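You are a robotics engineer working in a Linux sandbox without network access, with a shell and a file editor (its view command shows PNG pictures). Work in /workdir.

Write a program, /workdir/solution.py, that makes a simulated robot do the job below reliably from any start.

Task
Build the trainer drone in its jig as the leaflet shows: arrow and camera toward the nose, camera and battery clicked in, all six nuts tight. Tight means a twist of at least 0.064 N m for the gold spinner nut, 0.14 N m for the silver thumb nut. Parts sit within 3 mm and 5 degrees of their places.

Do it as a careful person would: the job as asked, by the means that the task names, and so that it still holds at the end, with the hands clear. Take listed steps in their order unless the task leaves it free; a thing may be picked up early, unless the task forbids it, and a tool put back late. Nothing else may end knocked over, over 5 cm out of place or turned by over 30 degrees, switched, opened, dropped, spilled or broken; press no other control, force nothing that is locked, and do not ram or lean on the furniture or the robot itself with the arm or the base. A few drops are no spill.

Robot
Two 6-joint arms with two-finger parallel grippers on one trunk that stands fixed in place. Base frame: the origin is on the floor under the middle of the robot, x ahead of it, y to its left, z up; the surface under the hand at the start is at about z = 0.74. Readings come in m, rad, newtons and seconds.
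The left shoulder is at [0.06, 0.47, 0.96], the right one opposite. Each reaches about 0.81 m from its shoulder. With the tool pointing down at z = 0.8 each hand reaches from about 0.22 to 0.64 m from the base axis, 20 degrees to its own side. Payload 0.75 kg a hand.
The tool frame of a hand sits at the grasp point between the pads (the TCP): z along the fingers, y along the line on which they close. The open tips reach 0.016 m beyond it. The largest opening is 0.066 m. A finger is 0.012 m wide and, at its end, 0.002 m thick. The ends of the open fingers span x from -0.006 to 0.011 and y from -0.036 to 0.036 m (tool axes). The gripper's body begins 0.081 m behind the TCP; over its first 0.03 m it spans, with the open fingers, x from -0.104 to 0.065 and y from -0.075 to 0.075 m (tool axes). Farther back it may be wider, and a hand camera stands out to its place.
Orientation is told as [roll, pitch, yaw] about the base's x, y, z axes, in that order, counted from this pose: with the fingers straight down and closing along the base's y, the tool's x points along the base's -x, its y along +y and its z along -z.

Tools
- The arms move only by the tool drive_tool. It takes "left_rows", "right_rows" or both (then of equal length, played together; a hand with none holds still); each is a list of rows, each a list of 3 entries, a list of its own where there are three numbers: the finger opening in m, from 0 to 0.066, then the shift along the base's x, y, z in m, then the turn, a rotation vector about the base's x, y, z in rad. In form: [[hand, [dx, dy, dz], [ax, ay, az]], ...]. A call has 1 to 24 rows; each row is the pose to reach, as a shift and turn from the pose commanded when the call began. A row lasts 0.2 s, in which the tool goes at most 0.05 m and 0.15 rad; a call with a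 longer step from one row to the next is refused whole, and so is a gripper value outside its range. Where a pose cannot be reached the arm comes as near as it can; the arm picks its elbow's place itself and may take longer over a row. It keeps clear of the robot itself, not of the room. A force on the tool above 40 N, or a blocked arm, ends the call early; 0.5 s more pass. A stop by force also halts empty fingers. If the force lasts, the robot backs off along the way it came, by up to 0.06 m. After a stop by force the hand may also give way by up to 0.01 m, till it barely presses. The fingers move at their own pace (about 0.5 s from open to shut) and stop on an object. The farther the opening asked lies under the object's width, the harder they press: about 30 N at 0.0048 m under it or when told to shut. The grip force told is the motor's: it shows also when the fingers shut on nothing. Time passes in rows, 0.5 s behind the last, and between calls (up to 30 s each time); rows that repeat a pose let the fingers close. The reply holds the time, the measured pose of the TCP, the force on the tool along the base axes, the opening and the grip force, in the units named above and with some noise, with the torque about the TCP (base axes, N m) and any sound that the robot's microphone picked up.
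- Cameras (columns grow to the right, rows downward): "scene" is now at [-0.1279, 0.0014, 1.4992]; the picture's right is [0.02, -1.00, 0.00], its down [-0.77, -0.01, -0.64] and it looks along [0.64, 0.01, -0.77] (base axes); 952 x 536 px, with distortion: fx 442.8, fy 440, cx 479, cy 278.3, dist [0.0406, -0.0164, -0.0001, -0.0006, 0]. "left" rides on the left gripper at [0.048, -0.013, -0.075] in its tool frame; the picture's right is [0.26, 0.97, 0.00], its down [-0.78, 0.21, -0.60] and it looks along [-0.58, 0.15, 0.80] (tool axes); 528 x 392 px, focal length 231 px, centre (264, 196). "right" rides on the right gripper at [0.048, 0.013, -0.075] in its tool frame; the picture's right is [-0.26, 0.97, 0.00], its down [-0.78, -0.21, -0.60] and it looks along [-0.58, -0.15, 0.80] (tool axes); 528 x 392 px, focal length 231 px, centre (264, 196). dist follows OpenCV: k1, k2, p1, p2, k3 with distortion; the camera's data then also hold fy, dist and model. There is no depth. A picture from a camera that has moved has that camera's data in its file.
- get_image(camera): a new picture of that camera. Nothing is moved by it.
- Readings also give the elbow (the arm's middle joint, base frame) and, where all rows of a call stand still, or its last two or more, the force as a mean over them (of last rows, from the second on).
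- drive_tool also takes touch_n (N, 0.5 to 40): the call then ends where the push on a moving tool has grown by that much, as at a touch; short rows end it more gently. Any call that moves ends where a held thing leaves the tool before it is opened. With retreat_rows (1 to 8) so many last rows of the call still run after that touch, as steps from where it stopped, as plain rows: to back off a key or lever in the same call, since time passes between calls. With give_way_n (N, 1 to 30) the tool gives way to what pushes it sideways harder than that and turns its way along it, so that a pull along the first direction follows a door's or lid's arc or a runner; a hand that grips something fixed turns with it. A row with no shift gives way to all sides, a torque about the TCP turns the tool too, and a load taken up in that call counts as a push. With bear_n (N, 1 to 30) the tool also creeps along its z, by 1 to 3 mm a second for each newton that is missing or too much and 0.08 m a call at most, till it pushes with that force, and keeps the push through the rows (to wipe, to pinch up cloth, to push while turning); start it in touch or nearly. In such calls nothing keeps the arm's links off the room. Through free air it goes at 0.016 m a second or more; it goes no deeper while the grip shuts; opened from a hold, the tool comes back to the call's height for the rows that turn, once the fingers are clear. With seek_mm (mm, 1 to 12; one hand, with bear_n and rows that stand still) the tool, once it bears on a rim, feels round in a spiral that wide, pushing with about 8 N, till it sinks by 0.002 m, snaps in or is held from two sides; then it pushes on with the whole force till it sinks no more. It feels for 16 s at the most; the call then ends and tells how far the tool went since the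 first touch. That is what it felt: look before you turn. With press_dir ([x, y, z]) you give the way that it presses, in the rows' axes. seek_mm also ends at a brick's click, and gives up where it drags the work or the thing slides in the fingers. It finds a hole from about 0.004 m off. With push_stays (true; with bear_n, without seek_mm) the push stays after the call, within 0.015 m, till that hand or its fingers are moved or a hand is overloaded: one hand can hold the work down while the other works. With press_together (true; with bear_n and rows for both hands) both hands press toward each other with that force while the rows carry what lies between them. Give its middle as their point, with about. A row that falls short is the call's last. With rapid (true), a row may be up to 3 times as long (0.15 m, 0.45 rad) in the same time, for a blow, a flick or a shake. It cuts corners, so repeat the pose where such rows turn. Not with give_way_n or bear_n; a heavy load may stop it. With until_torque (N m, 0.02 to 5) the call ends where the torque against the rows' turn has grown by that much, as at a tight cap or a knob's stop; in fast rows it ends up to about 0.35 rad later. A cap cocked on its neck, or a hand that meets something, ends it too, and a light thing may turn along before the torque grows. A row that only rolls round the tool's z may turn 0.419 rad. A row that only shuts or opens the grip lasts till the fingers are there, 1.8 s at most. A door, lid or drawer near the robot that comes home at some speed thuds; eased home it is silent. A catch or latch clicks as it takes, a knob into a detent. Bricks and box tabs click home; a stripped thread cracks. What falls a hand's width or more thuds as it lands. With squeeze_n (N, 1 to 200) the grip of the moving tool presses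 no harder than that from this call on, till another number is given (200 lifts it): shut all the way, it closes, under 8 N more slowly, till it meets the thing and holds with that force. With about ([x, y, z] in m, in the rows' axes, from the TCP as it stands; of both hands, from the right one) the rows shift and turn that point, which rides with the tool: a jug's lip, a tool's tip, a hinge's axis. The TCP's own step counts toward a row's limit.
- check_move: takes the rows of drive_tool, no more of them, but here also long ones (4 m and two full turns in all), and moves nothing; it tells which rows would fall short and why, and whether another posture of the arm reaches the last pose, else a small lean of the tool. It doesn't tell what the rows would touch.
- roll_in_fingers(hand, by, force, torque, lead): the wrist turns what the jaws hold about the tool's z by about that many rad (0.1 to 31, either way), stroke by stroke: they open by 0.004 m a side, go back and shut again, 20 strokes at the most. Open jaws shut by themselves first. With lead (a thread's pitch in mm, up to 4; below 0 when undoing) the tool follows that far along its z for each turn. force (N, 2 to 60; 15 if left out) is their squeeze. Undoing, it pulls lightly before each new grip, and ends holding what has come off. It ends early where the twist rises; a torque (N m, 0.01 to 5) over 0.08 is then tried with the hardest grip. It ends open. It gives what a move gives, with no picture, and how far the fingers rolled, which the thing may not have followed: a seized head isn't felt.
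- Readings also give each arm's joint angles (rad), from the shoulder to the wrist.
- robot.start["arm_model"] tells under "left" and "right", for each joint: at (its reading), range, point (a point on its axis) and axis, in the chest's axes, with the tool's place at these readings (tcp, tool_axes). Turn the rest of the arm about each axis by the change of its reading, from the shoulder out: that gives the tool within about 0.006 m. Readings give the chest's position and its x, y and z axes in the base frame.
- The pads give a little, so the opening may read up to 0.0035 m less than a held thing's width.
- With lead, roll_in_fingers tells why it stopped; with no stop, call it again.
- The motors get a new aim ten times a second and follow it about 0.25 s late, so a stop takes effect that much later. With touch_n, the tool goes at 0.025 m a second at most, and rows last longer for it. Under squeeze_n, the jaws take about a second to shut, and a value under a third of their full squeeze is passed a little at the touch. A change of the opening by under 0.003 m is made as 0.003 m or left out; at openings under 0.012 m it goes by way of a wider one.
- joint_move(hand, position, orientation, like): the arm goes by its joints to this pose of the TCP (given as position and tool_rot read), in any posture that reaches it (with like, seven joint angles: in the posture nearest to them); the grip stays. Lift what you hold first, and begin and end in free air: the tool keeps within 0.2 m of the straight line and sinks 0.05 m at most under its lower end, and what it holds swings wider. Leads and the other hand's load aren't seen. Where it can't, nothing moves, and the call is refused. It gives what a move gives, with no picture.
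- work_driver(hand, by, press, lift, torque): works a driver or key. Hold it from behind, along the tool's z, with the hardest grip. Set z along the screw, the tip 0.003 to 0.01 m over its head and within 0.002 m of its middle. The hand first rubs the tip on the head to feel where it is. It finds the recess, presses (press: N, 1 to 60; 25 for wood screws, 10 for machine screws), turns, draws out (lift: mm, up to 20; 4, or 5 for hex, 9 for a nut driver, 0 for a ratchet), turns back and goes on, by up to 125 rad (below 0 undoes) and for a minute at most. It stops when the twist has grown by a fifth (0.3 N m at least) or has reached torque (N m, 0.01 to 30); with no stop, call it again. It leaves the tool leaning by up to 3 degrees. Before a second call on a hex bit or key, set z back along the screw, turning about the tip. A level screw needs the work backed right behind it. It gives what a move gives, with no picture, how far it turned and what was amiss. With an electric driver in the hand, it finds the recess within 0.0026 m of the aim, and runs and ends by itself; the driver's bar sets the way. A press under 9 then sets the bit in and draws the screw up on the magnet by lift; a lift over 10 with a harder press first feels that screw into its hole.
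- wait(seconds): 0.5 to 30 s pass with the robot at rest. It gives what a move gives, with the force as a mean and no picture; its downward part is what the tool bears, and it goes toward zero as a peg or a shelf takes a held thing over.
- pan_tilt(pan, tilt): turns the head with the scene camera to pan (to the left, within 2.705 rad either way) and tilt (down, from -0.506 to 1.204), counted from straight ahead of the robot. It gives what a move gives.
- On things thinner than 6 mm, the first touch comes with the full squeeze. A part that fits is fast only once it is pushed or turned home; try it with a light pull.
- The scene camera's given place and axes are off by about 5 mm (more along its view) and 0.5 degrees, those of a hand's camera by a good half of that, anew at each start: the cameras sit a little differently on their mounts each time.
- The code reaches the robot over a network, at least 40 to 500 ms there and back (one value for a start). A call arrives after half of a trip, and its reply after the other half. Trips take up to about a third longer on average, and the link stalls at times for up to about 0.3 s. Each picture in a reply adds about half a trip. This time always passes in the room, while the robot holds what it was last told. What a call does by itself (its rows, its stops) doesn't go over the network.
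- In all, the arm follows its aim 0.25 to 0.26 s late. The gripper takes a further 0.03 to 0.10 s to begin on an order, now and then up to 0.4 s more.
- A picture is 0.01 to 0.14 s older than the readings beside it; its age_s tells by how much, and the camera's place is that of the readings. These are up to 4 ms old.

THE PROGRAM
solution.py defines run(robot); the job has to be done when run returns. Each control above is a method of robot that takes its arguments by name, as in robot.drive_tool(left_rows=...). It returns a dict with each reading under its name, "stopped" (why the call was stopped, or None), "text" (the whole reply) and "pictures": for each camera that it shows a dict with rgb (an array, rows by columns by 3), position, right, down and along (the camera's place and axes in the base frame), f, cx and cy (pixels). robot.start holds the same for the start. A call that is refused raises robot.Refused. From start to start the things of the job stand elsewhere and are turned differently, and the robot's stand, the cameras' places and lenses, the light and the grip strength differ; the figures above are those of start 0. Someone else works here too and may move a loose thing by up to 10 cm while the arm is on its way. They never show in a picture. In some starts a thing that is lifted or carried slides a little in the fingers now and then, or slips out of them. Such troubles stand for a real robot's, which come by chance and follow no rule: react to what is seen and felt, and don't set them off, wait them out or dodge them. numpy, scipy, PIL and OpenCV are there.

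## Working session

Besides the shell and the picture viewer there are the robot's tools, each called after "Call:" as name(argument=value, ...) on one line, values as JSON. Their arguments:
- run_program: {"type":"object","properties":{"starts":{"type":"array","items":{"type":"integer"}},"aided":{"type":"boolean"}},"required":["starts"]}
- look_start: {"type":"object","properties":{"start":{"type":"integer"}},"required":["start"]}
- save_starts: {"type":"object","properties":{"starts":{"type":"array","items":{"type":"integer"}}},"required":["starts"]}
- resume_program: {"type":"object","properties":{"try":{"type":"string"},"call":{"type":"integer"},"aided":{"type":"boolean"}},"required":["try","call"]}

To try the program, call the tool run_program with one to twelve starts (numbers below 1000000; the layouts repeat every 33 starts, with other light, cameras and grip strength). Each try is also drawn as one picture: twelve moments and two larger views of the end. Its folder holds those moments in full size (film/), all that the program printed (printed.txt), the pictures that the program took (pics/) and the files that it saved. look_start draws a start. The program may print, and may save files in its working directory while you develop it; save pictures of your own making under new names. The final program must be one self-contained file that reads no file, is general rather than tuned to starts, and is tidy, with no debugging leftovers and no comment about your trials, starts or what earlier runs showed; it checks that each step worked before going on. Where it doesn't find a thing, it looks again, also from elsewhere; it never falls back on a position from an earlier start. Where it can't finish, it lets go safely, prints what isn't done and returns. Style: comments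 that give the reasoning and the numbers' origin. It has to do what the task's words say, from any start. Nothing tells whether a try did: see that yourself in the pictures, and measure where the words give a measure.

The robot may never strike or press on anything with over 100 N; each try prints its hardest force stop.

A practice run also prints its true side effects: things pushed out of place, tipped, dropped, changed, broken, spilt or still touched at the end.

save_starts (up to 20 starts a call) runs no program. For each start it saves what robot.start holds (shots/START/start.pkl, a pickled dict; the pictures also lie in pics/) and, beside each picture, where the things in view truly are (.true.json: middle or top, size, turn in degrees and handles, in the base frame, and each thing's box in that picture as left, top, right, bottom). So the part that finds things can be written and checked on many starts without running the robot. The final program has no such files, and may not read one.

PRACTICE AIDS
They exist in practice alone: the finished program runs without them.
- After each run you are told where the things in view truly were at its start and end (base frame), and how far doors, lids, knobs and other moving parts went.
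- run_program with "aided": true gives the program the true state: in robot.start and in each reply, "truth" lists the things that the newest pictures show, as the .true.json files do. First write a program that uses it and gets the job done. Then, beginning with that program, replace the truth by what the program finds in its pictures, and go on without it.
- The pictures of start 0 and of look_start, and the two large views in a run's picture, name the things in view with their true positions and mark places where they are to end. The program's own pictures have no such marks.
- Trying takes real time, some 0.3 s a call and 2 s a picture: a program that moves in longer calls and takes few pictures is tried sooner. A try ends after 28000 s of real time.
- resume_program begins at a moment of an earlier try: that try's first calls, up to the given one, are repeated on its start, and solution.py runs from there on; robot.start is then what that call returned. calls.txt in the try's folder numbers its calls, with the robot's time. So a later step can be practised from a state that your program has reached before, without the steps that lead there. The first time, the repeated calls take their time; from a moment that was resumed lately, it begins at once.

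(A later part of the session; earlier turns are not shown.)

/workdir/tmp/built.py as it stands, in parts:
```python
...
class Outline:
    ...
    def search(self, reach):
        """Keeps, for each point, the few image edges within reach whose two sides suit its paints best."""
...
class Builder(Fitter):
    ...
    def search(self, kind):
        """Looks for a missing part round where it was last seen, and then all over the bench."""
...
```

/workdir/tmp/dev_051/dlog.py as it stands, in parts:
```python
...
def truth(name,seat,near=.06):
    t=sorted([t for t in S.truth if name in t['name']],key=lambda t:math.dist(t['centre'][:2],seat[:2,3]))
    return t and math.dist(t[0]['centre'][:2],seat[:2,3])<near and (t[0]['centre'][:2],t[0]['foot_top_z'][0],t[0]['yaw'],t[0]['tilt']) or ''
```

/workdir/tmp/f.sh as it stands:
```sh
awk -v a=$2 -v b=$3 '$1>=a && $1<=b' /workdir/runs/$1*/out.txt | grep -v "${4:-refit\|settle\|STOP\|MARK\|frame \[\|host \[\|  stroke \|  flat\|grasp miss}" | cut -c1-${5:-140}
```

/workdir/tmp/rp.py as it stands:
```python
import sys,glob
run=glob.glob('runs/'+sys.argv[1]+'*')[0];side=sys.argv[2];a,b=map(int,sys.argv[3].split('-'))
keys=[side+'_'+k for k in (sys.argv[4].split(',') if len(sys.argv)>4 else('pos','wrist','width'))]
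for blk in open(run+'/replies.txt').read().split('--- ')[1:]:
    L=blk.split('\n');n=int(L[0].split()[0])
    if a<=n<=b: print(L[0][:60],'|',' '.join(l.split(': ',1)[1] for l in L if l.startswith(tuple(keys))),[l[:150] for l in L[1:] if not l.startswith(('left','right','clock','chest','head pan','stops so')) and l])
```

```bash
cd /workdir; bash tmp/f.sh 051_start156 409 830 'settle\|refit\|in view\|slid\|in hand\|frame\|host' 200 | head -120; cat dev/screw.py
```

```text
 409 PLACED battery plate [0.0 0.4 0.4 | -0.0 -0.1 -0.2] 0.70 free [0.0 0.3 0.5 | -0.1 -0.1 -0.2] 0.71
 409 MARK step clock 866 cpu 110 wall 752 step 9
 418 inspect thumb nut [-1.1 -1.8 0.3 | -7.5 -3.8 -144.0] 0.63 foot 0.71 tilt 0.02 at [0.585 0.123 0.747]
 418    flat 0.63 foot 0.75
 418 move thumb nut left 1.33 True [548.1 -3.2 810.4 | 0.0 -0.1 -105.3] hold [0. 0. 8.] lean 30.02
 423 grasp miss [-0.3 -0.2 0.0 | 0.1 0.0 0.1]
 424 closed 18.70 of 19.60 [0.5 -1.0 -0.5 | 0.1 0.0 0.1]
 426 MARK held clock 904 cpu 113 wall 768 step 9
 434 peck [2.923 3.016] [ 3.9  2.7 10.9] [5.  1.4 8.7] inf
 435 probed [4.6 1.5 8.7]
 437 peck [-0.321  0.093] [0.3 1.7 7.6] [1.2 0.7 1.7] -3.17
 438 seen 0 [1.4 1.  1.9]
 438 MARK engaged clock 925 cpu 114 wall 780 step 9
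 438 down [-1.4 1.1 1.9 | 0.5 -0.6 0.6]
 440 stroke right 92.00 lean -44.00  pad 14.93
 445    match 0.73 0.71
 445 nut 5.37 -> [-1.   0.1  5.9] ([0.557, 0.0], 0.811, 98.0, 0)
 449    match 0.69 0.71
 449 nut 5.95 -> [-0.6 -0.1  5.5] ([0.557, 0.0], 0.811, 98.0, 0)
 450   stroke 10 [-0.5 -1.8 -1. ] [-2.6 -0.2 -2.7] 18.00 7.70 tz -0.00 0.11 -0.11
 452   stroke 10 [-0.2 -1.2  0.9] [-2.  -0.1 -1.5] 18.00 10.00 tz 0.09 -0.04 0.13
 454   stroke 10 [-0.1 -0.4 -0.5] [-1.9 -0.2 -0.7] 18.00 9.00 tz 0.05 0.11 -0.06
 456   stroke 10 [-0.8 -0.2 -0.3] [-1.7 -0.  -1.6] 18.00 9.20 tz 0.08 0.02 0.06
 458   stroke 10 [ 0.  -0.9 -0.2] [-2.  -0.2 -1. ] 18.00 9.00 tz 0.13 0.12 0.02
 460   stroke 10 [-0.9 -0.6  0.3] [-1.5  0.5 -1.2] 18.00 9.20 tz 0.06 0.17 -0.11
 462   stroke 10 [-1.2 -0.8 -0.8] [-0.3  1.4  3.3] 18.00 9.10 tz 0.02 0.20 -0.18
 464 STOP drive_tool stopped in row 19 (right hand): the held thing left the tool; the commanded pose is now the measured one
 464 TROUBLE the right hand was stopped: stopped in row 19 (right hand): the held thing left the tool; the commanded pose is now the measured one 
 464 MARK trouble clock 1033 cpu 115 wall 837 step 9
 470 bear 12 [498.32   -0.81  826.235] [ 2.5  1.5 15. ]
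 471 bear 1 [497.753  -1.284 826.684] [-4.6 -6.8  7.7]
 472 stroke right 92.00 lean -44.00  pad 14.93
 474    match 0.17 0.05
 474 TROUBLE the thumb nut is not where it should be 
 474 MARK trouble clock 1059 cpu 116 wall 852 step 9
 482 sighted []
 482 sighted []
 549 sighted []
 549 survey 30 missing ['thumb nut']
 614 sighted []
 614 survey 30 missing ['thumb nut']
 684 inspect thumb nut [6.4 -4.1 10.1 | -11.4 -1.3 0.3] 0.57 foot 28.10 tilt 18.86 at [ 0.608 -0.087  0.776]
 684 sighted [(array([ 0.608, -0.087,  0.776]), False)]
 684 survey 30 missing []
 684 search thumb nut 1 -> 0 [(array([0.304, 0.315, 0.747]), np.float64(0.72)), (array([ 0.608, -0.087,  0.776]), np.float64(0.57))]
 688 inspect thumb nut [-0.7 -3.5 4.4 | 8.1 -3.2 6.1] 0.59 foot 33.76 tilt 13.47 at [ 0.606 -0.09   0.781]
 688 TROUBLE no hand gets at the thumb nut 
 688 MARK trouble clock 1449 cpu 222 wall 1128 step 9
 694 inspect thumb nut [-0.6 0.0 -0.8 | -3.7 5.1 -0.9] 0.58 foot 32.77 tilt 14.35 at [ 0.606 -0.089  0.781]
 694 TROUBLE no hand gets at the thumb nut 
 694 MARK trouble clock 1467 cpu 230 wall 1142 step 9
 700 inspect thumb nut [4.6 20.3 -20.4 | 54.5 -79.3 -105.1] 0.41 foot 0.33 tilt 0.01 at [ 0.605 -0.072  0.75 ]
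 700    flat 0.42 foot 0.68
 700 TROUBLE the thumb nut is not where it should be 
 700 MARK trouble clock 1485 cpu 232 wall 1148 step 9
 712 inspect thumb nut [15.2 -9.6 8.3 | 6.9 -10.9 5.1] 0.69 foot 16.87 tilt 13.75 at [ 0.609 -0.086  0.765]
 712 sighted [(array([ 0.609, -0.086,  0.765]), False)]
 712 search thumb nut 1 -> 0 [(array([0.304, 0.315, 0.747]), np.float64(0.72)), (array([ 0.609, -0.086,  0.765]), np.float64(0.69))]
 716 inspect thumb nut [-5.6 -6.6 6.0 | 13.7 8.3 3.3] 0.54 foot 20.14 tilt 19.85 at [ 0.603 -0.095  0.768]
 716 TROUBLE no hand gets at the thumb nut 
 716 MARK trouble clock 1518 cpu 241 wall 1173 step 9
 723 inspect thumb nut [4.6 8.7 11.1 | -0.5 -9.1 -1.5] 0.63 foot 33.48 tilt 23.25 at [ 0.605 -0.09   0.782]
 723 move thumb nut right 2.59 False [440.0 -150.0 740.0 | 0.0 0.0 0.0] hold [0. 0. 8.] lean 27.10
 729 grasp miss [-0.7 0.7 -0.1 | -0.3 -0.3 0.1]
 730 closed 28.90 of 19.60 [-0.4 0.4 -0.1 | -0.2 -0.2 -0.2]
 730 TROUBLE the fingers missed the thumb nut 
 730 MARK trouble clock 1555 cpu 246 wall 1189 step 9
 737 bear 12 [498.107  -1.454 826.316] [-5.6 -5.1 14.8]
 738 bear 1 [497.316  -2.32  826.686] [5.8 7.2 8.7]
 743 inspect thumb nut [-2.3 -2.6 7.6 | 5.8 2.9 0.4] 0.61 foot 38.94 tilt 26.87 at [ 0.601 -0.096  0.787]
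 743 move thumb nut right 2.24 False [440.0 -150.0 740.0 | 0.0 0.0 0.0] hold [ 0.  0. 11.] lean 28.36
 750 grasp miss [1.5 -1.1 -0.1 | 0.1 0.3 0.1]
 751 closed 3.70 of 19.60 [1.2 -2.2 -0.7 | 0.4 0.4 -0.6]
 751 TROUBLE the fingers missed the thumb nut 
 751 MARK trouble clock 1605 cpu 251 wall 1212 step 9
 758 inspect thumb nut [7.2 -5.9 -4.1 | -21.9 -54.4 -119.8] 0.57 foot 34.16 tilt 26.10 at [ 0.61  -0.092  0.783]
 758 poke right 3.12 [ 0.61  -0.072  0.795] [ 0.61  -0.107  0.795]
 766 inspect thumb nut [-13.7 -4.4 6.9 | -4.0 -11.5 -30.6] 0.56 foot 36.56 tilt 25.50 at [ 0.615 -0.106  0.785]
 766 move thumb nut right 3.04 True [548.1 -3.2 810.4 | 0.0 -0.1 -150.3] hold [0. 0. 8.] lean 35.96
 773 grasp miss [1.4 1.1 -0.7 | -0.2 0.1 0.0]
 774 closed 3.70 of 19.60 [1.4 0.8 -0.2 | -0.3 0.3 0.4]
 774 TROUBLE the fingers missed the thumb nut 
 774 MARK trouble clock 1662 cpu 260 wall 1239 step 9
 782 inspect thumb nut [-1.7 -4.1 0.1 | -8.8 -6.5 3.7] 0.54 foot 35.56 tilt 20.51 at [ 0.618 -0.102  0.784]
 782 move thumb nut right 2.77 True [548.1 -3.2 810.4 | 0.0 -0.1 -150.3] hold [0. 0. 8.] lean 33.56
 788 grasp miss [-0.2 1.3 -0.7 | -0.2 -0.1 0.2]
 789 closed 4.10 of 19.60 [0.4 -0.4 -0.1 | -0.0 -0.1 0.6]
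 789 TROUBLE the fingers missed the thumb nut 
 789 MARK trouble clock 1692 cpu 262 wall 1252 step 9
 797 inspect thumb nut [-2.6 -2.0 -1.7 | -0.8 -9.9 4.2] 0.53 foot 32.31 tilt 27.79 at [ 0.621 -0.098  0.781]
 797 move thumb nut right 5.38 True [548.1 -3.2 810.4 | 0.0 -0.1 -135.3] hold [0. 0. 8.] lean 33.78
 803 grasp miss [1.8 1.8 -1.8 | -0.3 0.2 -0.1]
 804 closed 3.70 of 19.60 [2.5 0.6 -1.7 | -0.3 0.2 -0.2]
 804 TROUBLE the fingers missed the thumb nut 
 804 MARK trouble clock 1726 cpu 267 wall 1272 step 9
 812 inspect thumb nut [-2.1 -1.1 11.4 | 51.0 42.0 101.8] 0.58 foot 40.11 tilt 32.61 at [ 0.621 -0.094  0.789]
 812 move thumb nut right 1.49 True [548.1 -3.2 810.4 | 0.0 -0.1 -90.3] hold [0. 0. 8.] lean 43.86
 817 grasp miss [-0.1 -0.7 0.2 | 0.3 0.2 -0.3]
 818 closed 4.40 of 19.60 [0.1 0.7 -1.6 | -0.0 -0.1 -0.0]
 818 TROUBLE the fingers missed the thumb nut 
 818 MARK trouble clock 1758 cpu 271 wall 1290 step 9
 826 inspect thumb nut [0.5 -4.4 20.1 | 45.6 36.1 81.7] 0.45 foot 54.88 tilt 43.80 at [ 0.614 -0.104  0.804]
 826 TROUBLE the thumb nut is not where it should be 
 826 MARK trouble clock 1776 cpu 272 wall 1299 step 9
from fitter import *
#--
PITCH = 0.8 * MM
# For each kind of nut: its width, the twist that counts as tight, and the squeeze for tightening. The pads slip at
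# 0.4 to 0.7 times the squeeze times the width, which is well over that twist and too little to strip the thread.
NUTS = {THUMB_NUT: (19.6 * MM, 0.14, 28), SPINNER: (13.8 * MM, 0.064, 19)}
# How high above a nut's seat the fingertips may stay (mm), each with a cost: the pads roll off a nut that stands
# still the sooner, the less of it they cover. At 9.3 mm they pass over the battery's fence.
TIP_HEIGHTS = {THUMB_NUT: {3.5: 0.0, 5.0: 0.15, 6.5: 0.35, 9.3: 1.7}, SPINNER: {3.5: 0.0, 5.0: 0.5}}
HEADING_STEP = math.radians(4)
# The pictures give a nut's height to within this.
HEIGHT_DOUBT = 1.2 * MM
# A nut that stands lower than this may be on its seat already.
NEARLY_DOWN = 2.8 * MM


def best_stroke(hands, room, kind, seat, firm):
    """The hand, its first pose and the angle for a clockwise sweep round a nut, at one lean and with ease.

    A light stroke is as long as fits in one call, 128 degrees. A firm one is deep, and ends after 48 degrees.
    """
    best, longest, width = (-np.inf, None, None, 0), 12 if firm else 32, NUTS[kind][0]
    for hand, (low, price), lean in itertools.product(hands, TIP_HEIGHTS[kind].items(), np.radians(np.arange(-44, 61, 4))):
        # At a forward lean the camera looks down along the nut, and tells its height badly.
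        price = price if firm else 0.2 * price + 0.3 * (lean > 0.25)
        if math.log(longest) - price < best[0]:
            continue
        headings = bearing(hand, seat[:3, 3]) - HEADING_STEP * np.arange(-67, 68)
        R = tool_turn(0, lean)
        tools = np.array([pose(rot_z(heading), seat[:3, 3]) for heading in headings]) @ pose(R, (low * MM + tip_drop(lean)) * UP - R @ PAD)
        q, cost = hand.joints_for(tools), strain(hand, tools)
        ok = cost < 0.8
        for opening in (width, width + 8 * MM):
            ok[ok] = room.headroom(hand_at(tools[ok], opening), 2) > MM
        # The hand may be 3 mm low, and a finger that opens against the battery's fence drags the drone out of its jig.
        opens = ok.copy()
        opens[ok] = room.headroom(hand_at(tools[ok], width + 9 * MM), 2) > 3.2 * MM
        steps, run = abs(np.diff(q, axis=0)), 0
        for i in range(1, len(tools)):
            run = min(run + 1, longest) if ok[i] and ok[i - 1] and steps[i - 1].max() < 0.25 else 0
            if run > 2:
                # The less the shoulder has to move, the truer the stroke.
                worth = (math.log(run - 1.5) - price - 1.5 * (not opens[i]) - 0.8 * cost[i - run:i + 1].max()
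                         - 15 * steps[i - run:i, 1].mean())
                best = max(best, (worth, hand, tools[i - run], run * HEADING_STEP), key=lambda stroke: stroke[0])
    return best[1:]


class Runner:
    """Turns a nut clockwise, stroke by stroke. The tool cannot stand upright so far out, so it sweeps round a cone.

    Its poses are laid out round the nut's seat. error is how the jig appears shifted to the hand in this posture.
    """

    def __init__(self, fitter, nut, seat, firm):
        self.fitter, self.nut, self.seat, self.firm = fitter, nut, seat, firm
        self.error, self.centre = np.eye(4), np.zeros(3)
        self.width, self.tight, self.squeeze = NUTS[nut.kind]
        # A motor may stand some millimetres off the seat, and then the strokes move along with it.
        room = fitter.room(nut, *([] if nut.kind.host else [fitter.host(nut.kind, seat)]))
        self.hand, self.first, self.sweep = best_stroke(fitter.hands, room, nut.kind, seat, firm)
        if self.hand is None:
            raise Trouble(f'no hand can turn the {nut.kind.name}')
        log('stroke', self.hand.side, math.degrees(self.sweep), 'lean', math.degrees(math.acos(-self.first[2, 2])) * np.sign(self.first[2, 0]), 'firm' * firm, 'pad', (apply(self.first, PAD)[2] - seat[2, 3]) * 1e3)  #D
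        self.sway = fitter.sway_of(nut)
        # Some 6 degrees of each stroke go into the slack of the wrist and the pads.
        self.drop = PITCH * (self.sweep - 0.1) / (2 * math.pi)
        self.lay_out(self.sweep)

    def lay_out(self, sweep):
        """Divides a sweep into rows of 8 degrees, with three shorter ones at each end."""
        count = np.arange(round(sweep / (2 * HEADING_STEP)) + 3)
        shares = np.cumsum(np.r_[0, np.minimum(4, 1 + np.minimum(count, count[::-1]))])
        self.shares = shares / shares[-1]
        self.laid_out = np.array([turned(self.first, rot_z(-sweep * share), self.seat[:3, 3]) for share in self.shares])

    @property
    def tools(self):
        return pose(None, self.centre) @ self.laid_out

    @property
    def height(self):
        return self.nut.T[2, 3] - self.seat[2, 3]

    @property
    def twist(self):
        """The twist about the nut's axis. Only the torque about the tool's own is free of the large joints' friction."""
        axis = self.hand.reading[:3, 2]
        return self.hand.reply[self.hand.side + '_ft_torque'] @ axis / axis[2]

    def miss(self, k):
        return apply(self.hand.T, PAD) - apply(self.tools[k], PAD)

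    def path_through(self, tools):
        """Joint angles for some poses and a last, slight clockwise roll, so that the wrist's friction always reads alike."""
        path = self.hand.joints_for(tools)
        return np.vstack([path, path[-1] + (0, 0, 0, 0, 0, 0.02 * MIRROR[self.hand.side])])

    def approach(self):
        """Comes down round the nut at the sweep's end, and looks at it from there and from the sweep's start."""
        hand, fitter = self.hand, self.fitter
        hand.opening = self.width + 0.013
        fitter.travel(hand, shifted(self.tools[-1], 0.025 * UP))
        shots = [hand.look()]
        self.error = fitter.locate_frame(shots, self.nut.middle, self.error)
        self.aim_at(shots)
        hand.opening = self.width + 0.010
        hand.go(self.tools[-1], 0.04, free=False)
        shots = self.look_both_ways()
        self.error = fitter.locate_frame(shots, self.nut.middle, self.error)
        self.aim_at(shots)

    def aim_at(self, shots):
        """Measures the nut, and centres the strokes on it. A motor arm that has swivelled is drawn back a little."""
        fitter, nut = self.fitter, self.nut
        others = [(part.kind.shape, self.error @ part.T) for part in fitter.fixtures[:1] + fitter.built if part.kind not in PROPS and part is not nut]
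        # Only the two ends of a long stroke differ enough for their pictures to give a height.
        gauges = len(shots) > 1 and not self.firm
        T = fitter.find_nut(shots, nut, self.error @ nut.T, others, (2 if gauges else 0.3) * MM)
        log('nut', self.height * 1e3, '->', ((inv(self.error @ self.seat) @ T)[:3, 3] * 1e3).round(1), truth('nut', self.seat))  #D
        nut.T = pose(self.seat[:3, :3], (inv(self.error) @ T)[:3, 3])
        if gauges:
            nut.to_go = max(0.0, self.height) + HEIGHT_DOUBT
        swivel = (nut.T - self.seat)[:3, 3] @ self.sway
        # While the nut stands high, the fingers keep farther from what lies below.
        rise = 0.5 * np.clip(self.height - 2 * MM, 0, 3.5 * MM)
        self.centre = T[:3, 3] - self.seat[:3, 3] + (rise - self.height) * UP - np.clip(swivel, -MM, MM) * self.sway

    def swing_back(self):
        """Opens the fingers and goes back to the sweep's start in an arch, which keeps them off what lies below."""
        hand = self.hand
        arch = np.array([shifted(T, 4 * MM * UP * math.sin(math.pi * share) ** 0.5) for T, share in zip(self.tools, self.shares)])
        path = self.path_through(arch[::-1])
        back = hand.leads(path)
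        hand.send([back[0], self.width + 0.009, *back[1:], back[-1], back[-1]])
        hand.learn_aim(path[-1])

    def look_both_ways(self):
        first = self.hand.look()
        self.swing_back()
        return [first, self.hand.look()]

    def get_round(self):
        """Makes sure that the open fingers stand round the nut at the sweep's start."""
        if norm(self.miss(0)) > 2.5 * MM:
            log('  again', self.miss(0) * 1e3)  #D
            self.hand.go(shifted(self.tools[0], 0.008 * UP), 0.05)
            self.hand.go(self.tools[0], 0.04)
            if self.hand.settle(self.tools[0]) > 4 * MM:
                raise Trouble(f'the fingers do not get round the {self.nut.kind.name}')

    def stroke(self, squeeze):
        """Grips the nut and sweeps round. Returns by how much the twist then exceeds that on the open hand."""
        hand, idle = self.hand, self.twist
        self.get_round()
        start = self.miss(0)  #D
        self.nut.T, self.nut.to_go = shifted(self.nut.T, -np.clip(self.height, 0, self.drop) * UP), self.nut.to_go - self.drop
        # The hand bears down a little while it grips, so as not to lift the drone. No nut takes as much as 0.8 N m.
        ahead = hand.leads(self.path_through(pose(None, -0.7 * MM * UP) @ self.tools))
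        try:
            hand.send([0.0, ahead[0], *ahead, ahead[-1]], squeeze_n=squeeze, until_torque=0.8)
        except Stopped:
            # Mostly the pads have rolled off the nut, which they do only when it stands still.
            self.nut.to_go -= PITCH / 2
            raise
        log('  stroke', squeeze, (start * 1e3).round(1), (self.miss(-1) * 1e3).round(1), hand.width * 1e3, hand.reply[hand.side + '_grip_force'], 'tz', self.twist, idle, self.twist - idle)  #D
        if abs(hand.width - self.width) > 3.5 * MM or heard(hand.reply, 'crack'):
            raise Trouble(f'the {self.nut.kind.name} gives way')
        return self.twist - idle

    def turn(self, drop, squeeze, astray=np.inf):
        """Strokes that should lower the nut by drop, unless one ends astray, and a look. Returns the drop that is due."""
        for count in range(1, math.ceil(drop / self.drop) + 1):
            self.stroke(squeeze)
            if count * self.drop >= drop or norm(self.miss(-1)[:2]) > astray:
                break
            self.swing_back()
        self.hand.send([self.width + 0.009] * 2)
        self.aim_at(self.look_both_ways())
        return count * self.drop

    def run_down(self, lowest):
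        """Turns the nut down to a height with a light grip, looking after every two turns at the most."""
        before, due, stalls = self.height, 0.0, 0
        while self.height > lowest + 0.3 * MM:
            due += self.turn(min(2 * PITCH, self.height - lowest), 10 + 3 * stalls, 3 * MM)
            if due > PITCH:
                stalls += before - self.height < 0.4 * due
                before, due = self.height, 0.0
            if stalls and self.height < NEARLY_DOWN:
                return
            if stalls > 2:
                if self.height > THREAD[self.nut.kind] - MM:
                    self.fitter.unseat(self.nut)
                raise Trouble(f'the {self.nut.kind.name} does not run down')

    def feel(self):
        """The twist that the nut holds. It rises and falls with the nut's facets, so the strokes differ in length."""
        twists = []
        for share in (1.0, 0.8, 0.6) * 2:
            self.lay_out(share * self.sweep)
            twists.append(self.stroke(self.squeeze))
            self.swing_back()
        self.lay_out(self.sweep)
        log('  FEEL', np.round(twists, 2))  #D
        return sorted(twists)[-2]

    def tighten(self):
        """Makes the strokes that are still to go, in the last of which the pads slip, and measures the twist.

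        The wrist's torque is a rough gauge, so it also does if the nut has had three more turns than it has room for.
        """
        while self.nut.to_go > -3 * PITCH:
            drop = min(PITCH, self.nut.to_go - 4 * self.drop)
            if drop < self.drop and self.feel() > self.tight:
                return
            self.turn(drop if drop >= self.drop else PITCH / 2, self.squeeze)

    def draw(self, shift):
        """Grips the nut and draws it aside.

        That takes up to 6 N, for which the soft arm has to aim up to 25 mm farther, and about 2 mm spring back.
        """
        hand, way = self.hand, unit(shift)
        self.centre = self.centre + np.clip((self.nut.T - self.seat)[:3, 3] @ self.sway, -MM, MM) * self.sway
        self.get_round()
        hand.send([0.0] * 3, squeeze_n=self.squeeze)
        start = hand.T
        # If the robot stops the pull for its force, the next look tells how far the motor has come.
        with contextlib.suppress(Stopped):
            for reach in np.arange(0.005, 0.03, 0.003):
                hand.go(shifted(start, reach * (way - 0.15 * UP)), 0.03, free=False)
                log('  draw', reach * 1e3, (hand.T - start)[:3, 3] * 1e3)  #D
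                if (hand.T - start)[:3, 3] @ way > norm(shift) + 0.5 * MM:
                    break
        self.fitter.let_go(hand)
```

```bash
cd /workdir; python tmp/rp.py 051_start156 right 449-471 | cut -c1-150; ls runs/051_start156/notes | awk -F_ '$1>=445 && $1<=490'; python tmp/nv.py 051_start156 3 0.85 449-482; head -c 1500 runs/051_start152/truth.txt | tr ';' '\n' | grep -i "arm\|leaf\|rack\|peg"
```

```text
450 drive_tool {'squeeze_n': 10, 'until_torque': 0.8} | [0.5364, 0.0179, 0.8377] [-5.4, -7.8, 2.5] 0.018 []
451 drive_tool {} | [0.5512, -0.0022, 0.8306] [-26.9, -17.2, 4.0] 0.0282 []
452 drive_tool {'squeeze_n': 10, 'until_torque': 0.8} | [0.5369, 0.018, 0.8389] [-12.4, -18.9, 3.5] 0.018 []
453 drive_tool {} | [0.5513, -0.0014, 0.8292] [1.9, 1.3, 3.0] 0.0289 []
454 drive_tool {'squeeze_n': 10, 'until_torque': 0.8} | [0.537, 0.0179, 0.8397] [-16.4, -26.0, 3.3] 0.018 []
455 drive_tool {} | [0.5506, -0.0013, 0.8293] [-13.4, -7.8, 3.6] 0.0289 []
456 drive_tool {'squeeze_n': 10, 'until_torque': 0.8} | [0.5371, 0.0181, 0.8388] [-17.1, -25.8, 3.0] 0.018 []
457 drive_tool {} | [0.5514, -0.002, 0.8294] [3.0, 1.8, 3.0] 0.0292 []
458 drive_tool {'squeeze_n': 10, 'until_torque': 0.8} | [0.5368, 0.0179, 0.8393] [-15.2, -25.1, 3.1] 0.018 []
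459 drive_tool {} | [0.5504, -0.0017, 0.8299] [-8.7, -5.4, 3.6] 0.0289 []
460 drive_tool {'squeeze_n': 10, 'until_torque': 0.8} | [0.5373, 0.0186, 0.8392] [-10.5, -17.2, 3.7] 0.018 []
461 drive_tool {} | [0.5501, -0.0019, 0.8288] [-20.6, -13.8, 4.1] 0.0289 []
462 drive_tool {'squeeze_n': 10, 'until_torque': 0.8} | [0.5383, 0.0194, 0.8437] [-12.6, -20.5, 4.9] 0.018 []
463 drive_tool {} | [0.5512, -0.0021, 0.8294] [-27.1, -16.7, 3.1] 0.0292 []
464 drive_tool {'squeeze_n': 10, 'until_torque': 0.8} | [0.5374, 0.0188, 0.8413] [7.2, 11.0, 0.3] 0.0 ['stopped in row 19 (right hand): the held thing
465 drive_tool {} | [0.5373, 0.0188, 0.8412] [6.4, 9.5, 1.4] 0.0 []
466 drive_tool {} | [0.5368, 0.019, 0.8391] [9.4, 16.1, -1.6] 0.0119 []
467 drive_tool {} | [0.5351, 0.0167, 0.8825] [0.7, -0.1, -8.6] 0.0119 []
468 drive_tool {} | [0.4987, 0.0102, 0.8532] [1.7, 3.0, 4.7] 0.0 []
469 drive_tool {} | [0.4975, 0.0112, 0.8325] [0.2, 0.3, 5.5] 0.0 []
470 drive_tool {'bear_n': 12, 'press_dir': [0, 0, -1]} | [0.5, 0.0136, 0.8307] [2.5, 1.5, 15.0] 0.0 []
471 drive_tool {'bear_n': 1, 'press_dir': [0, 0, -1]} | [0.4995, 0.0131, 0.8311] [-4.6, -6.8, 7.7] 0.0 []
0445_0139_nut.pkl
0449_0140_nut.pkl
0449_0141_nut.pkl
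0474_0142_nut.pkl
0482_0143_search-thumb-nut.pkl
0482_0144_search-thumb-nut.pkl
0482_0145_search-thumb-nut.pkl
6
 red motor arm [0.46, -0.26, 0.76] z[0.74, 0.781] y-2.0 t0
 red motor arm [0.391, -0.326, 0.76] z[0.74, 0.781] y11.0 t0
 grey motor arm [0.655, -0.589, 0.76] z[0.74, 0.781] y57.0 t0
 grey motor arm [0.438, -0.469, 0.76] z[0.74, 0.781] y-116.0 t0
 red motor arm [0.46, -0.26, 0.76] z[0.74, 0.781] y-2.0 t0
 red motor arm [0.391, -0.326, 0.76] z[0.74, 0.781] y11.0 t0
 grey motor arm [0.655, -0.589, 0.76] z[0.74, 0.781] y57.0 t0
 grey motor arm [0.438, -0.469, 0.76] z[0.74, 0.781] y-116.0 t0
```

View /workdir/tmp/m.png

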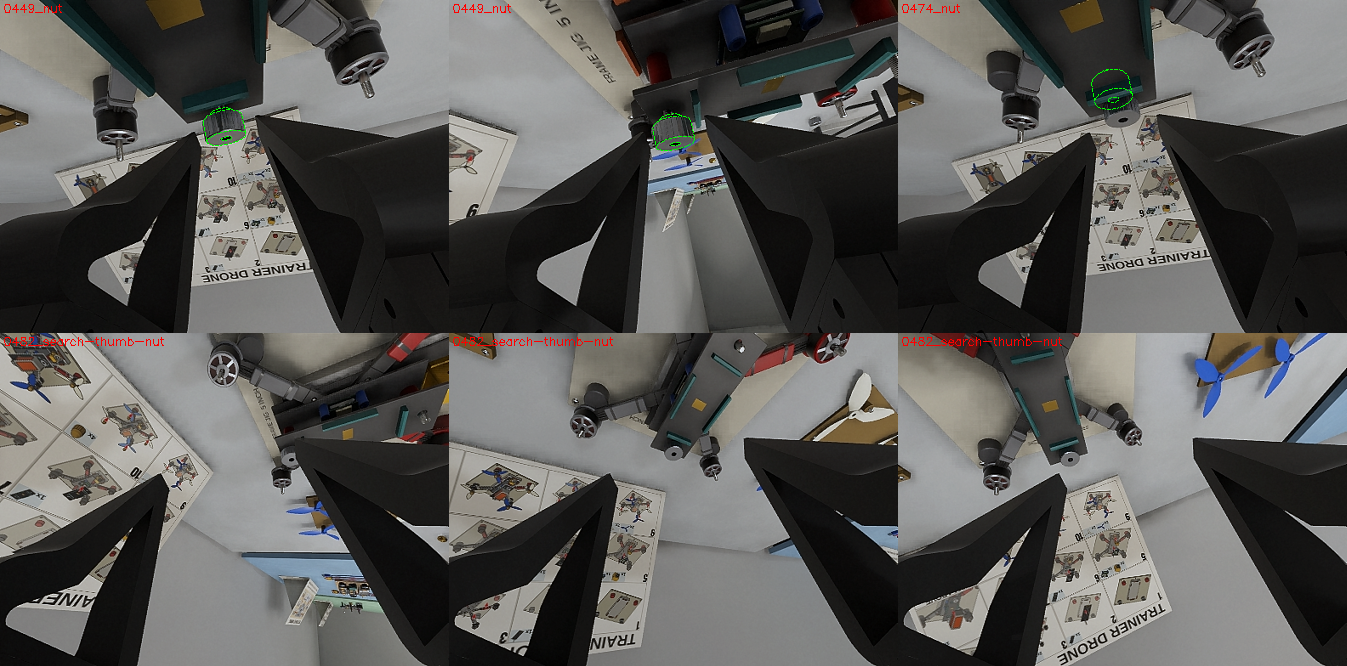

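View /workdir/runs/051_start152/film/02_137s.png

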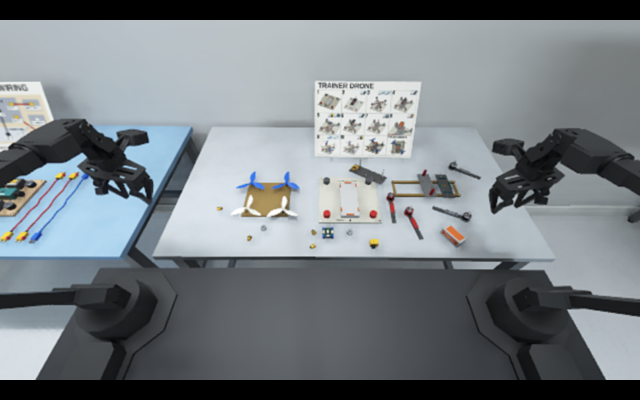

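```bash
cd /workdir; for n in 409 445 449 474 482 549; do echo "-- $n"; awk -v n=$n '$1==n' runs/051_start156/truth.txt | cut -d' ' -f2- | tr ';' '\n' | grep -i "arm\|plate\|nut\|board" | grep -v "peg\|gold\|spinner" | cut -c1-90; done; cat tmp/ld.py; cat dev/find.py
```

```text
-- 409
bottom plate [0.493, 0.0, 0.791] z[0.764, 0.818] y-90.0 t0
 red motor arm [0.453, 0.053, 0.787] z[0.767, 0.808] y135.0 t0
 red motor arm [0.453, -0.053, 0.787] z[0.767, 0.808] y-135.0 t0
 grey motor arm [0.558, -0.052, 0.787] z[0.767, 0.808] y-44.0 t0
 grey motor arm [0.558, 0.053, 0.787] z[0.767, 0.808] y45.0 t0
 clamp plate [0.505, 0.0, 0.787] z[0.772, 0.803] y-90.0 t0
 autopilot board [0.506, -0.001, 0.783] z[0.775, 0.792] y-90.0 t0
 battery plate [0.505, 0.0, 0.808] z[0.803, 0.813] y90.0 t0
 silver thumb nut [0.592, 0.128, 0.746] z[0.74, 0.753] y54.0 t0
 silver thumb nut [0.309, 0.315, 0.746] z[0.74, 0.753] y28.0 t0
-- 445
bottom plate [0.493, 0.0, 0.791] z[0.764, 0.818] y-90.0 t0
 red motor arm [0.453, 0.053, 0.787] z[0.767, 0.808] y134.0 t0
 red motor arm [0.452, -0.053, 0.787] z[0.767, 0.808] y-135.0 t0
 grey motor arm [0.558, -0.052, 0.787] z[0.767, 0.808] y-44.0 t0
 grey motor arm [0.558, 0.052, 0.787] z[0.767, 0.808] y45.0 t0
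 clamp plate [0.505, 0.0, 0.787] z[0.772, 0.803] y-90.0 t0
 autopilot board [0.506, -0.001, 0.783] z[0.775, 0.792] y-90.0 t0
 battery plate [0.505, 0.0, 0.808] z[0.803, 0.813] y90.0 t0
 silver thumb nut [0.557, 0.0, 0.817] z[0.811, 0.824] y98.0 t0
 silver thumb nut [0.309, 0.315, 0.746] z[0.74, 0.753] y28.0 t0
-- 449
bottom plate [0.493, 0.0, 0.791] z[0.764, 0.818] y-90.0 t0
 red motor arm [0.453, 0.053, 0.787] z[0.767, 0.808] y134.0 t0
 red motor arm [0.452, -0.053, 0.787] z[0.767, 0.808] y-135.0 t0
 grey motor arm [0.558, -0.052, 0.787] z[0.767, 0.808] y-44.0 t0
 grey motor arm [0.558, 0.052, 0.787] z[0.767, 0.808] y45.0 t0
 clamp plate [0.505, 0.0, 0.787] z[0.772, 0.803] y-90.0 t0
 autopilot board [0.506, -0.001, 0.783] z[0.775, 0.792] y-90.0 t0
 battery plate [0.505, 0.0, 0.808] z[0.803, 0.813] y90.0 t0
 silver thumb nut [0.557, 0.0, 0.817] z[0.811, 0.824] y98.0 t0
 silver thumb nut [0.309, 0.315, 0.746] z[0.74, 0.753] y28.0 t0
-- 474
bottom plate [0.508, 0.0, 0.794] z[0.764, 0.825] y-90.0 t2
 red motor arm [0.466, 0.051, 0.789] z[0.767, 0.812] y138.0 t2
 red motor arm [0.467, -0.052, 0.789] z[0.767, 0.812] y-137.0 t2
 grey motor arm [0.574, -0.055, 0.791] z[0.765, 0.816] y-45.0 t7
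 grey motor arm [0.572, 0.057, 0.791] z[0.765, 0.816] y47.0 t6
 clamp plate [0.521, 0.0, 0.794] z[0.775, 0.813] y-90.0 t3
 autopilot board [0.521, 0.0, 0.79] z[0.78, 0.8] y-89.0 t3
 battery plate [0.519, 0.0, 0.814] z[0.806, 0.823] y90.0 t3
 silver thumb nut [0.571, 0.001, 0.822] z[0.815, 0.829] y137.0 t2
 silver thumb nut [0.309, 0.315, 0.746] z[0.74, 0.753] y28.0 t0
-- 482
bottom plate [0.508, 0.0, 0.794] z[0.764, 0.825] y-90.0 t2
 red motor arm [0.466, 0.051, 0.789] z[0.767, 0.812] y138.0 t2
 red motor arm [0.467, -0.052, 0.789] z[0.767, 0.812] y-137.0 t2
 grey motor arm [0.574, -0.055, 0.791] z[0.765, 0.816] y-45.0 t7
 grey motor arm [0.572, 0.057, 0.791] z[0.765, 0.816] y47.0 t6
 clamp plate [0.521, 0.0, 0.794] z[0.775, 0.813] y-90.0 t3
 autopilot board [0.521, 0.0, 0.79] z[0.78, 0.8] y-89.0 t3
 battery plate [0.519, 0.0, 0.814] z[0.806, 0.823] y90.0 t3
 silver thumb nut [0.571, 0.001, 0.822] z[0.815, 0.829] y137.0 t2
 silver thumb nut [0.309, 0.315, 0.746] z[0.74, 0.753] y28.0 t0
-- 549
bottom plate [0.508, 0.0, 0.794] z[0.764, 0.825] y-90.0 t2
 red motor arm [0.466, 0.051, 0.789] z[0.767, 0.812] y138.0 t2
 red motor arm [0.467, -0.052, 0.789] z[0.767, 0.812] y-137.0 t2
 grey motor arm [0.574, -0.055, 0.791] z[0.765, 0.816] y-45.0 t7
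 grey motor arm [0.572, 0.057, 0.791] z[0.765, 0.816] y47.0 t6
 clamp plate [0.521, 0.0, 0.794] z[0.775, 0.813] y-90.0 t3
 battery plate [0.519, 0.0, 0.814] z[0.806, 0.823] y90.0 t3
 silver thumb nut [0.571, 0.001, 0.822] z[0.815, 0.829] y137.0 t2
 silver thumb nut [0.309, 0.315, 0.746] z[0.74, 0.753] y28.0 t0
import sys,glob;sys.path.insert(0,'/workdir/dev')
from build import *
import dlog
np.set_printoptions(precision=3,suppress=True,linewidth=200)
def marks(run): return sorted(int(f.split('/')[-1][:-4]) for f in glob.glob(f'/workdir/runs/{run}/marks/*'))
def ld(run,call=None):
    M=marks(run);c=M[0] if call is None else max(m for m in M if m<=call)
    b=dlog.restore(f'/workdir/runs/{run}/marks/{c}.pkl',None);return b
import json,os
from PIL import Image
def pic(run,call):
    f=[f for f in glob.glob(f'/workdir/runs/{run}/pics/{call:03d}_*.png')]
    if not f: return None,None
    d=json.load(open(f[0][:-3]+'json'));d={k:np.array(v) if isinstance(v,list) else v for k,v in d.items()};d['rgb']=np.array(Image.open(f[0]).convert('RGB'));return f[0].split('_')[-1][:-4],d
def shots_of(b,run,a,z,width=None):
    out=[]
    for c in range(a,z+1):
        side,d=pic(run,c)
        if side in('left','right'):
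            h=next(h for h in b.hands if h.side==side);h.width=WIDEST if width is None else width;s=Shot(h,d);s.call=c;out.append(s)
    return out
def scene_of(b,run,c):
    d=pic(run,c)[1];v=View(d,table_colour(View(d,1.0)));v.T=b.scene_error@v.T;return v
import pickle
def noted(b,run,pattern,width=WIDEST):
    out=[]
    for f in sorted(glob.glob(f'/workdir/runs/{run}/notes/{pattern}')):
        v=pickle.load(open(f,'rb'))[0]
        s=View({'rgb':v['rgb'],'f':v['f'],'cx':v['centre'][0]+.5,'cy':v['centre'][1]+.5},v['white'],v['T']);s.centre=v['centre']
        h=min(b.hands,key=lambda h:strain(h,(v['T']@inv(h.mount))[None])[0]+norm(v['T'][:3,3]-SHOULDER[h.side]))
        s.covered=cv2.dilate(s.mask([(Shape(finger_solids(width)),v['T']@inv(h.mount))]),np.ones((5,5),np.uint8));out.append(s)
    return out
def montage(views,bodies=(),f='/workdir/tmp/m.png'):
    ims=[]
    for v in views:
        im=np.ascontiguousarray(v.rgb).copy()
        for shape,T in bodies:
            for a,c in zip(v.pixels(apply(T,shape.a)),v.pixels(apply(T,shape.b))): cv2.line(im,tuple(a.round().astype(int)),tuple(c.round().astype(int)),(255,0,255),1)
        ims.append(im)
    Image.fromarray(np.hstack(ims)).save(f)
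from arm import *
#--
BINS = 8


class Pattern:
    """The edges of a resting part as seen from above, round the spot that its key paint marks."""

    def __init__(self, kind, R):
        T = kind.resting(R)
        above = View({'rgb': np.zeros((800, 800, 3), np.uint8), 'f': 3000.0, 'cx': 400.5, 'cy': 400.5}, 1, pose(DOWN, (0, 0, 2.5)))
        o = Outline(above, kind.shape, T, [], 400)
        vivid = np.where(o.paints == UNKNOWN, -1, SCATTER[o.paints] + 0.2 * abs(LIGHT[o.paints] - 1))
        paints = np.where(vivid[0] > vivid[1], *o.paints)
        # Edges are drawn by their weight, and every paint gets a share however little of it there is.
        share = np.cumsum(o.weight * (o.weight > 0.5) * (paints != UNKNOWN) / np.sqrt(np.bincount(paints)[paints]))
        k = np.searchsorted(share, (np.arange(64) + 0.5) / 64 * share[-1])
        points, keyed = apply(T, o.points[k]), paints[k] == kind.key
        # Of several patches of the key paint, the one nearest its first edge is taken.
        first = points[np.argmax(keyed)]
        self.anchor = points[keyed & (norm(points - first) < 0.045)].mean(0)
        self.spot = points[keyed & (norm(points - first) < 0.045)] - self.anchor
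        self.points, self.paints = points - self.anchor, paints[k]
        self.along = unit((kind.shape.b - kind.shape.a)[o.edge[k]]) @ R.T
        self.T, self.radius = shifted(T, -self.anchor), norm(self.points[:, :2]).max()
        upright = R[2, 2] > 0.9
        self.period = 2 * math.pi / (kind.fold or 1e6) if upright else 2 * math.pi


PATTERNS = {}


class Finder:
    """Tries a part at all places and turns in one view, with edges and paints smeared so that a near miss scores."""

    def __init__(self, view):
        self.view, self.cache, self.explained = view, {}, np.zeros_like(view.covered)
        image = cv2.GaussianBlur(view.image, (0, 0), 0.7)
        gx, gy = (cv2.Sobel(image, -1, *d, scale=0.125) for d in ((1, 0), (0, 1)))
        xx, xy, yy = (gx * gx).sum(2), (gx * gy).sum(2), (gy * gy).sum(2)
        strength = (xx + yy) / (0.15 + image.mean(2)) ** 2
        strength = strength / (strength + 0.05 ** 2) * (view.covered == 0)
        angle = np.arctan2(2 * xy, xx - yy)
        self.edges = np.stack([strength * np.maximum(0, np.cos(angle - 2 * math.pi * k / BINS)) ** 2
                               for k in range(BINS)]).astype(np.float32)

    def smeared(self, paint, reach):
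        if (paint, reach) not in self.cache:
            disc = cv2.getStructuringElement(cv2.MORPH_ELLIPSE, (2 * reach + 1,) * 2)
            if paint is None:
                layers = np.stack([cv2.blur(cv2.dilate(e, disc), (3, 3)) for e in self.edges])
            else:
                layers = cv2.dilate(likeness(self.view.image, paint).astype(np.float32) * (self.view.covered == 0), disc)
            self.cache[paint, reach] = layers.astype(np.float16)
        return self.cache[paint, reach]

    def lookup(self, points):
        uv = self.view.pixels(points)
        u, v = np.moveaxis(np.clip(np.rint(uv), 0, self.view.size - 1).astype(int), -1, 0)
        return u, v, self.view.shows(uv, 0)

    def score(self, pattern, places, turns, reach):
        """The score of each place (rows) at each turn (columns); edges out of sight count for a little."""
        points = np.einsum('tij,pj->tpi', turns, pattern.points)
        u, v, shown = self.lookup(places[:, None, None] + points)
        middle = places.mean(0) + points
        d = self.view.pixels(middle + MM * np.einsum('tij,pj->tpi', turns, pattern.along)) - self.view.pixels(middle)
        bins = np.rint(np.arctan2(d[..., 0], -d[..., 1]) * BINS / math.pi).astype(int) % BINS
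        value = self.smeared(None, reach)[bins, v, u].astype(np.float32)
        for paint in np.unique(pattern.paints):
            k = pattern.paints == paint
            value[..., k] *= 0.15 + 0.85 * self.smeared(paint, reach)[v[..., k], u[..., k]].astype(np.float32)
        return np.where(shown, value, 0.25).mean(2)

    def guesses(self, kind, R, centre, span, count, lift=0.0, apart=0.5):
        """The likeliest distinct poses of a kind that rests as R, with its key paint within span of a centre.

        Poses in one place count as distinct when they are turned apart by so many rad.
        """
        name = kind, R.round(3).tobytes()
        if name not in PATTERNS:
            PATTERNS[name] = Pattern(kind, R)
        pattern = PATTERNS[name]
        pixel = norm(self.view.eye - (*centre, TABLE)) / self.view.f
        step = max(1.5 * pixel, 0.035 * pattern.radius, 1.5 * MM)
        reach = int(np.clip(round(step / pixel), 1, 5))
        x, y = (np.arange(c - s, c + s, step) for c, s in zip(centre, np.broadcast_to(span, 2)))
        places = np.stack([*np.meshgrid(x, y), np.full((len(y), len(x)), pattern.anchor[2] + lift)], -1).reshape(-1, 3)
        u, v, shown = self.lookup(places)
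        places = places[shown & (self.explained[v, u] == 0)]
        # Only the places that have edges of the key paint round them are worth turning the part on.
        a, r = np.arange(12) * math.pi / 6, np.resize(np.quantile(norm(pattern.spot[:, :2]), (0.3, 0.7)), 12)
        u, v, _ = self.lookup(places[:, None] + np.column_stack([r * np.cos(a), r * np.sin(a), 0 * a]))
        edge = self.smeared(None, reach).max(0)
        promise = (self.smeared(kind.key, reach + 1)[v, u].astype(np.float32) * edge[v, u]).mean(1)
        yaws = np.arange(0, pattern.period, 1.6 * step / pattern.radius)
        turns = np.array([rot_z(yaw) for yaw in yaws])
        order = np.argsort(-promise)[:30000 // len(yaws)]
        places = places[order[promise[order] > 0.12]]
        if not len(places):
            return []
        # Edge directions are worked out once for each patch of the table.
        patch = np.unique(np.rint(places[:, :2] / 0.06), axis=0, return_inverse=True)[1].ravel()
        scores = np.zeros((len(places), len(yaws)))
        for k in range(patch.max() + 1):
            scores[patch == k] = self.score(pattern, places[patch == k], turns, reach)
        found = []
        while len(found) < count and scores.max() > 0.3:
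            i, j = np.unravel_index(scores.argmax(), scores.shape)
            found.append((scores[i, j], pose(turns[j], places[i]) @ pattern.T))
            scores[np.ix_(norm(places - places[i]) < max(0.012, 0.3 * pattern.radius),
                          abs(wrap(yaws - yaws[j], pattern.period)) < apart)] = 0
        return found
```

```bash
cd /workdir; ls runs | cut -c1-3 | uniq -c | tail -14 | tr '\n' ' '; cat > tmp/t120.py <<'E'
import sys,glob,re,numpy as np
for b in sys.argv[1:]:
  for run in sorted(glob.glob(f'/workdir/runs/{b}_*')):
    out=open(run+'/out.txt').read()
    steps=[(int(a),int(s)) for a,s in re.findall(r'(?m)^\s*(\d+) MARK step .* step (\d+)',out)]
    if len(steps)<2: print(run[-12:],'early');continue
    c1=steps[1][0];ref=None;ev=[];state=False
    for l in open(run+'/truth.txt'):
        n=int(l.split(' ',1)[0])
        m=re.search(r'bottom plate \[([^\]]*)\] z\[([^\]]*)\] y(\S+) t(\d+)',l)
        if not m or n<c1-3: continue
        p=np.array(eval('['+m[1]+']'));y=float(m[3])
        if ref is None: ref=(p,y)
        d=np.abs(p-ref[0]).max()*1e3;bad=d>2.5 or abs((y-ref[1]+180)%360-180)>2.5
        if bad!=state:
            st=[s for a,s in steps if a<=n][-1] if n>=steps[0][0] else -1
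            ev.append(f"{'OFF' if bad else 'ok'}@{n}/s{st}"+(f"{((p-ref[0])*1e3).round().astype(int).tolist()}y{y-ref[1]:.0f}t{m[4]}" if bad else ''));state=bad
    fin='FIN' if 'FINISHED' in out else 'fail@%d '%steps[-1][1]+re.findall(r'TROUBLE (.*)',out)[-1][:45] if 'TROUBLE' in out else 'cut@%d'%steps[-1][1]
    print(run[-12:],fin,' '.join(ev)[:200])
E
python tmp/t120.py 043 044 045 046 047 048 049 051
```

```text
      1 038       1 039       8 040      12 041      12 042       1 043       1 044       1 045       1 046       1 047       1 048      12 049       6 050      12 051 043_start123 early
044_start127 early
045_start132 early
046_start123 early
047_start130 earlyTraceback (most recent call last):
  File "/workdir/tmp/t120.py", line 4, in <module>
    out=open(run+'/out.txt').read()
        ~~~~^^^^^^^^^^^^^^^^
FileNotFoundError: [Errno 2] No such file or directory: '/workdir/runs/048_start130/out.txt'
```

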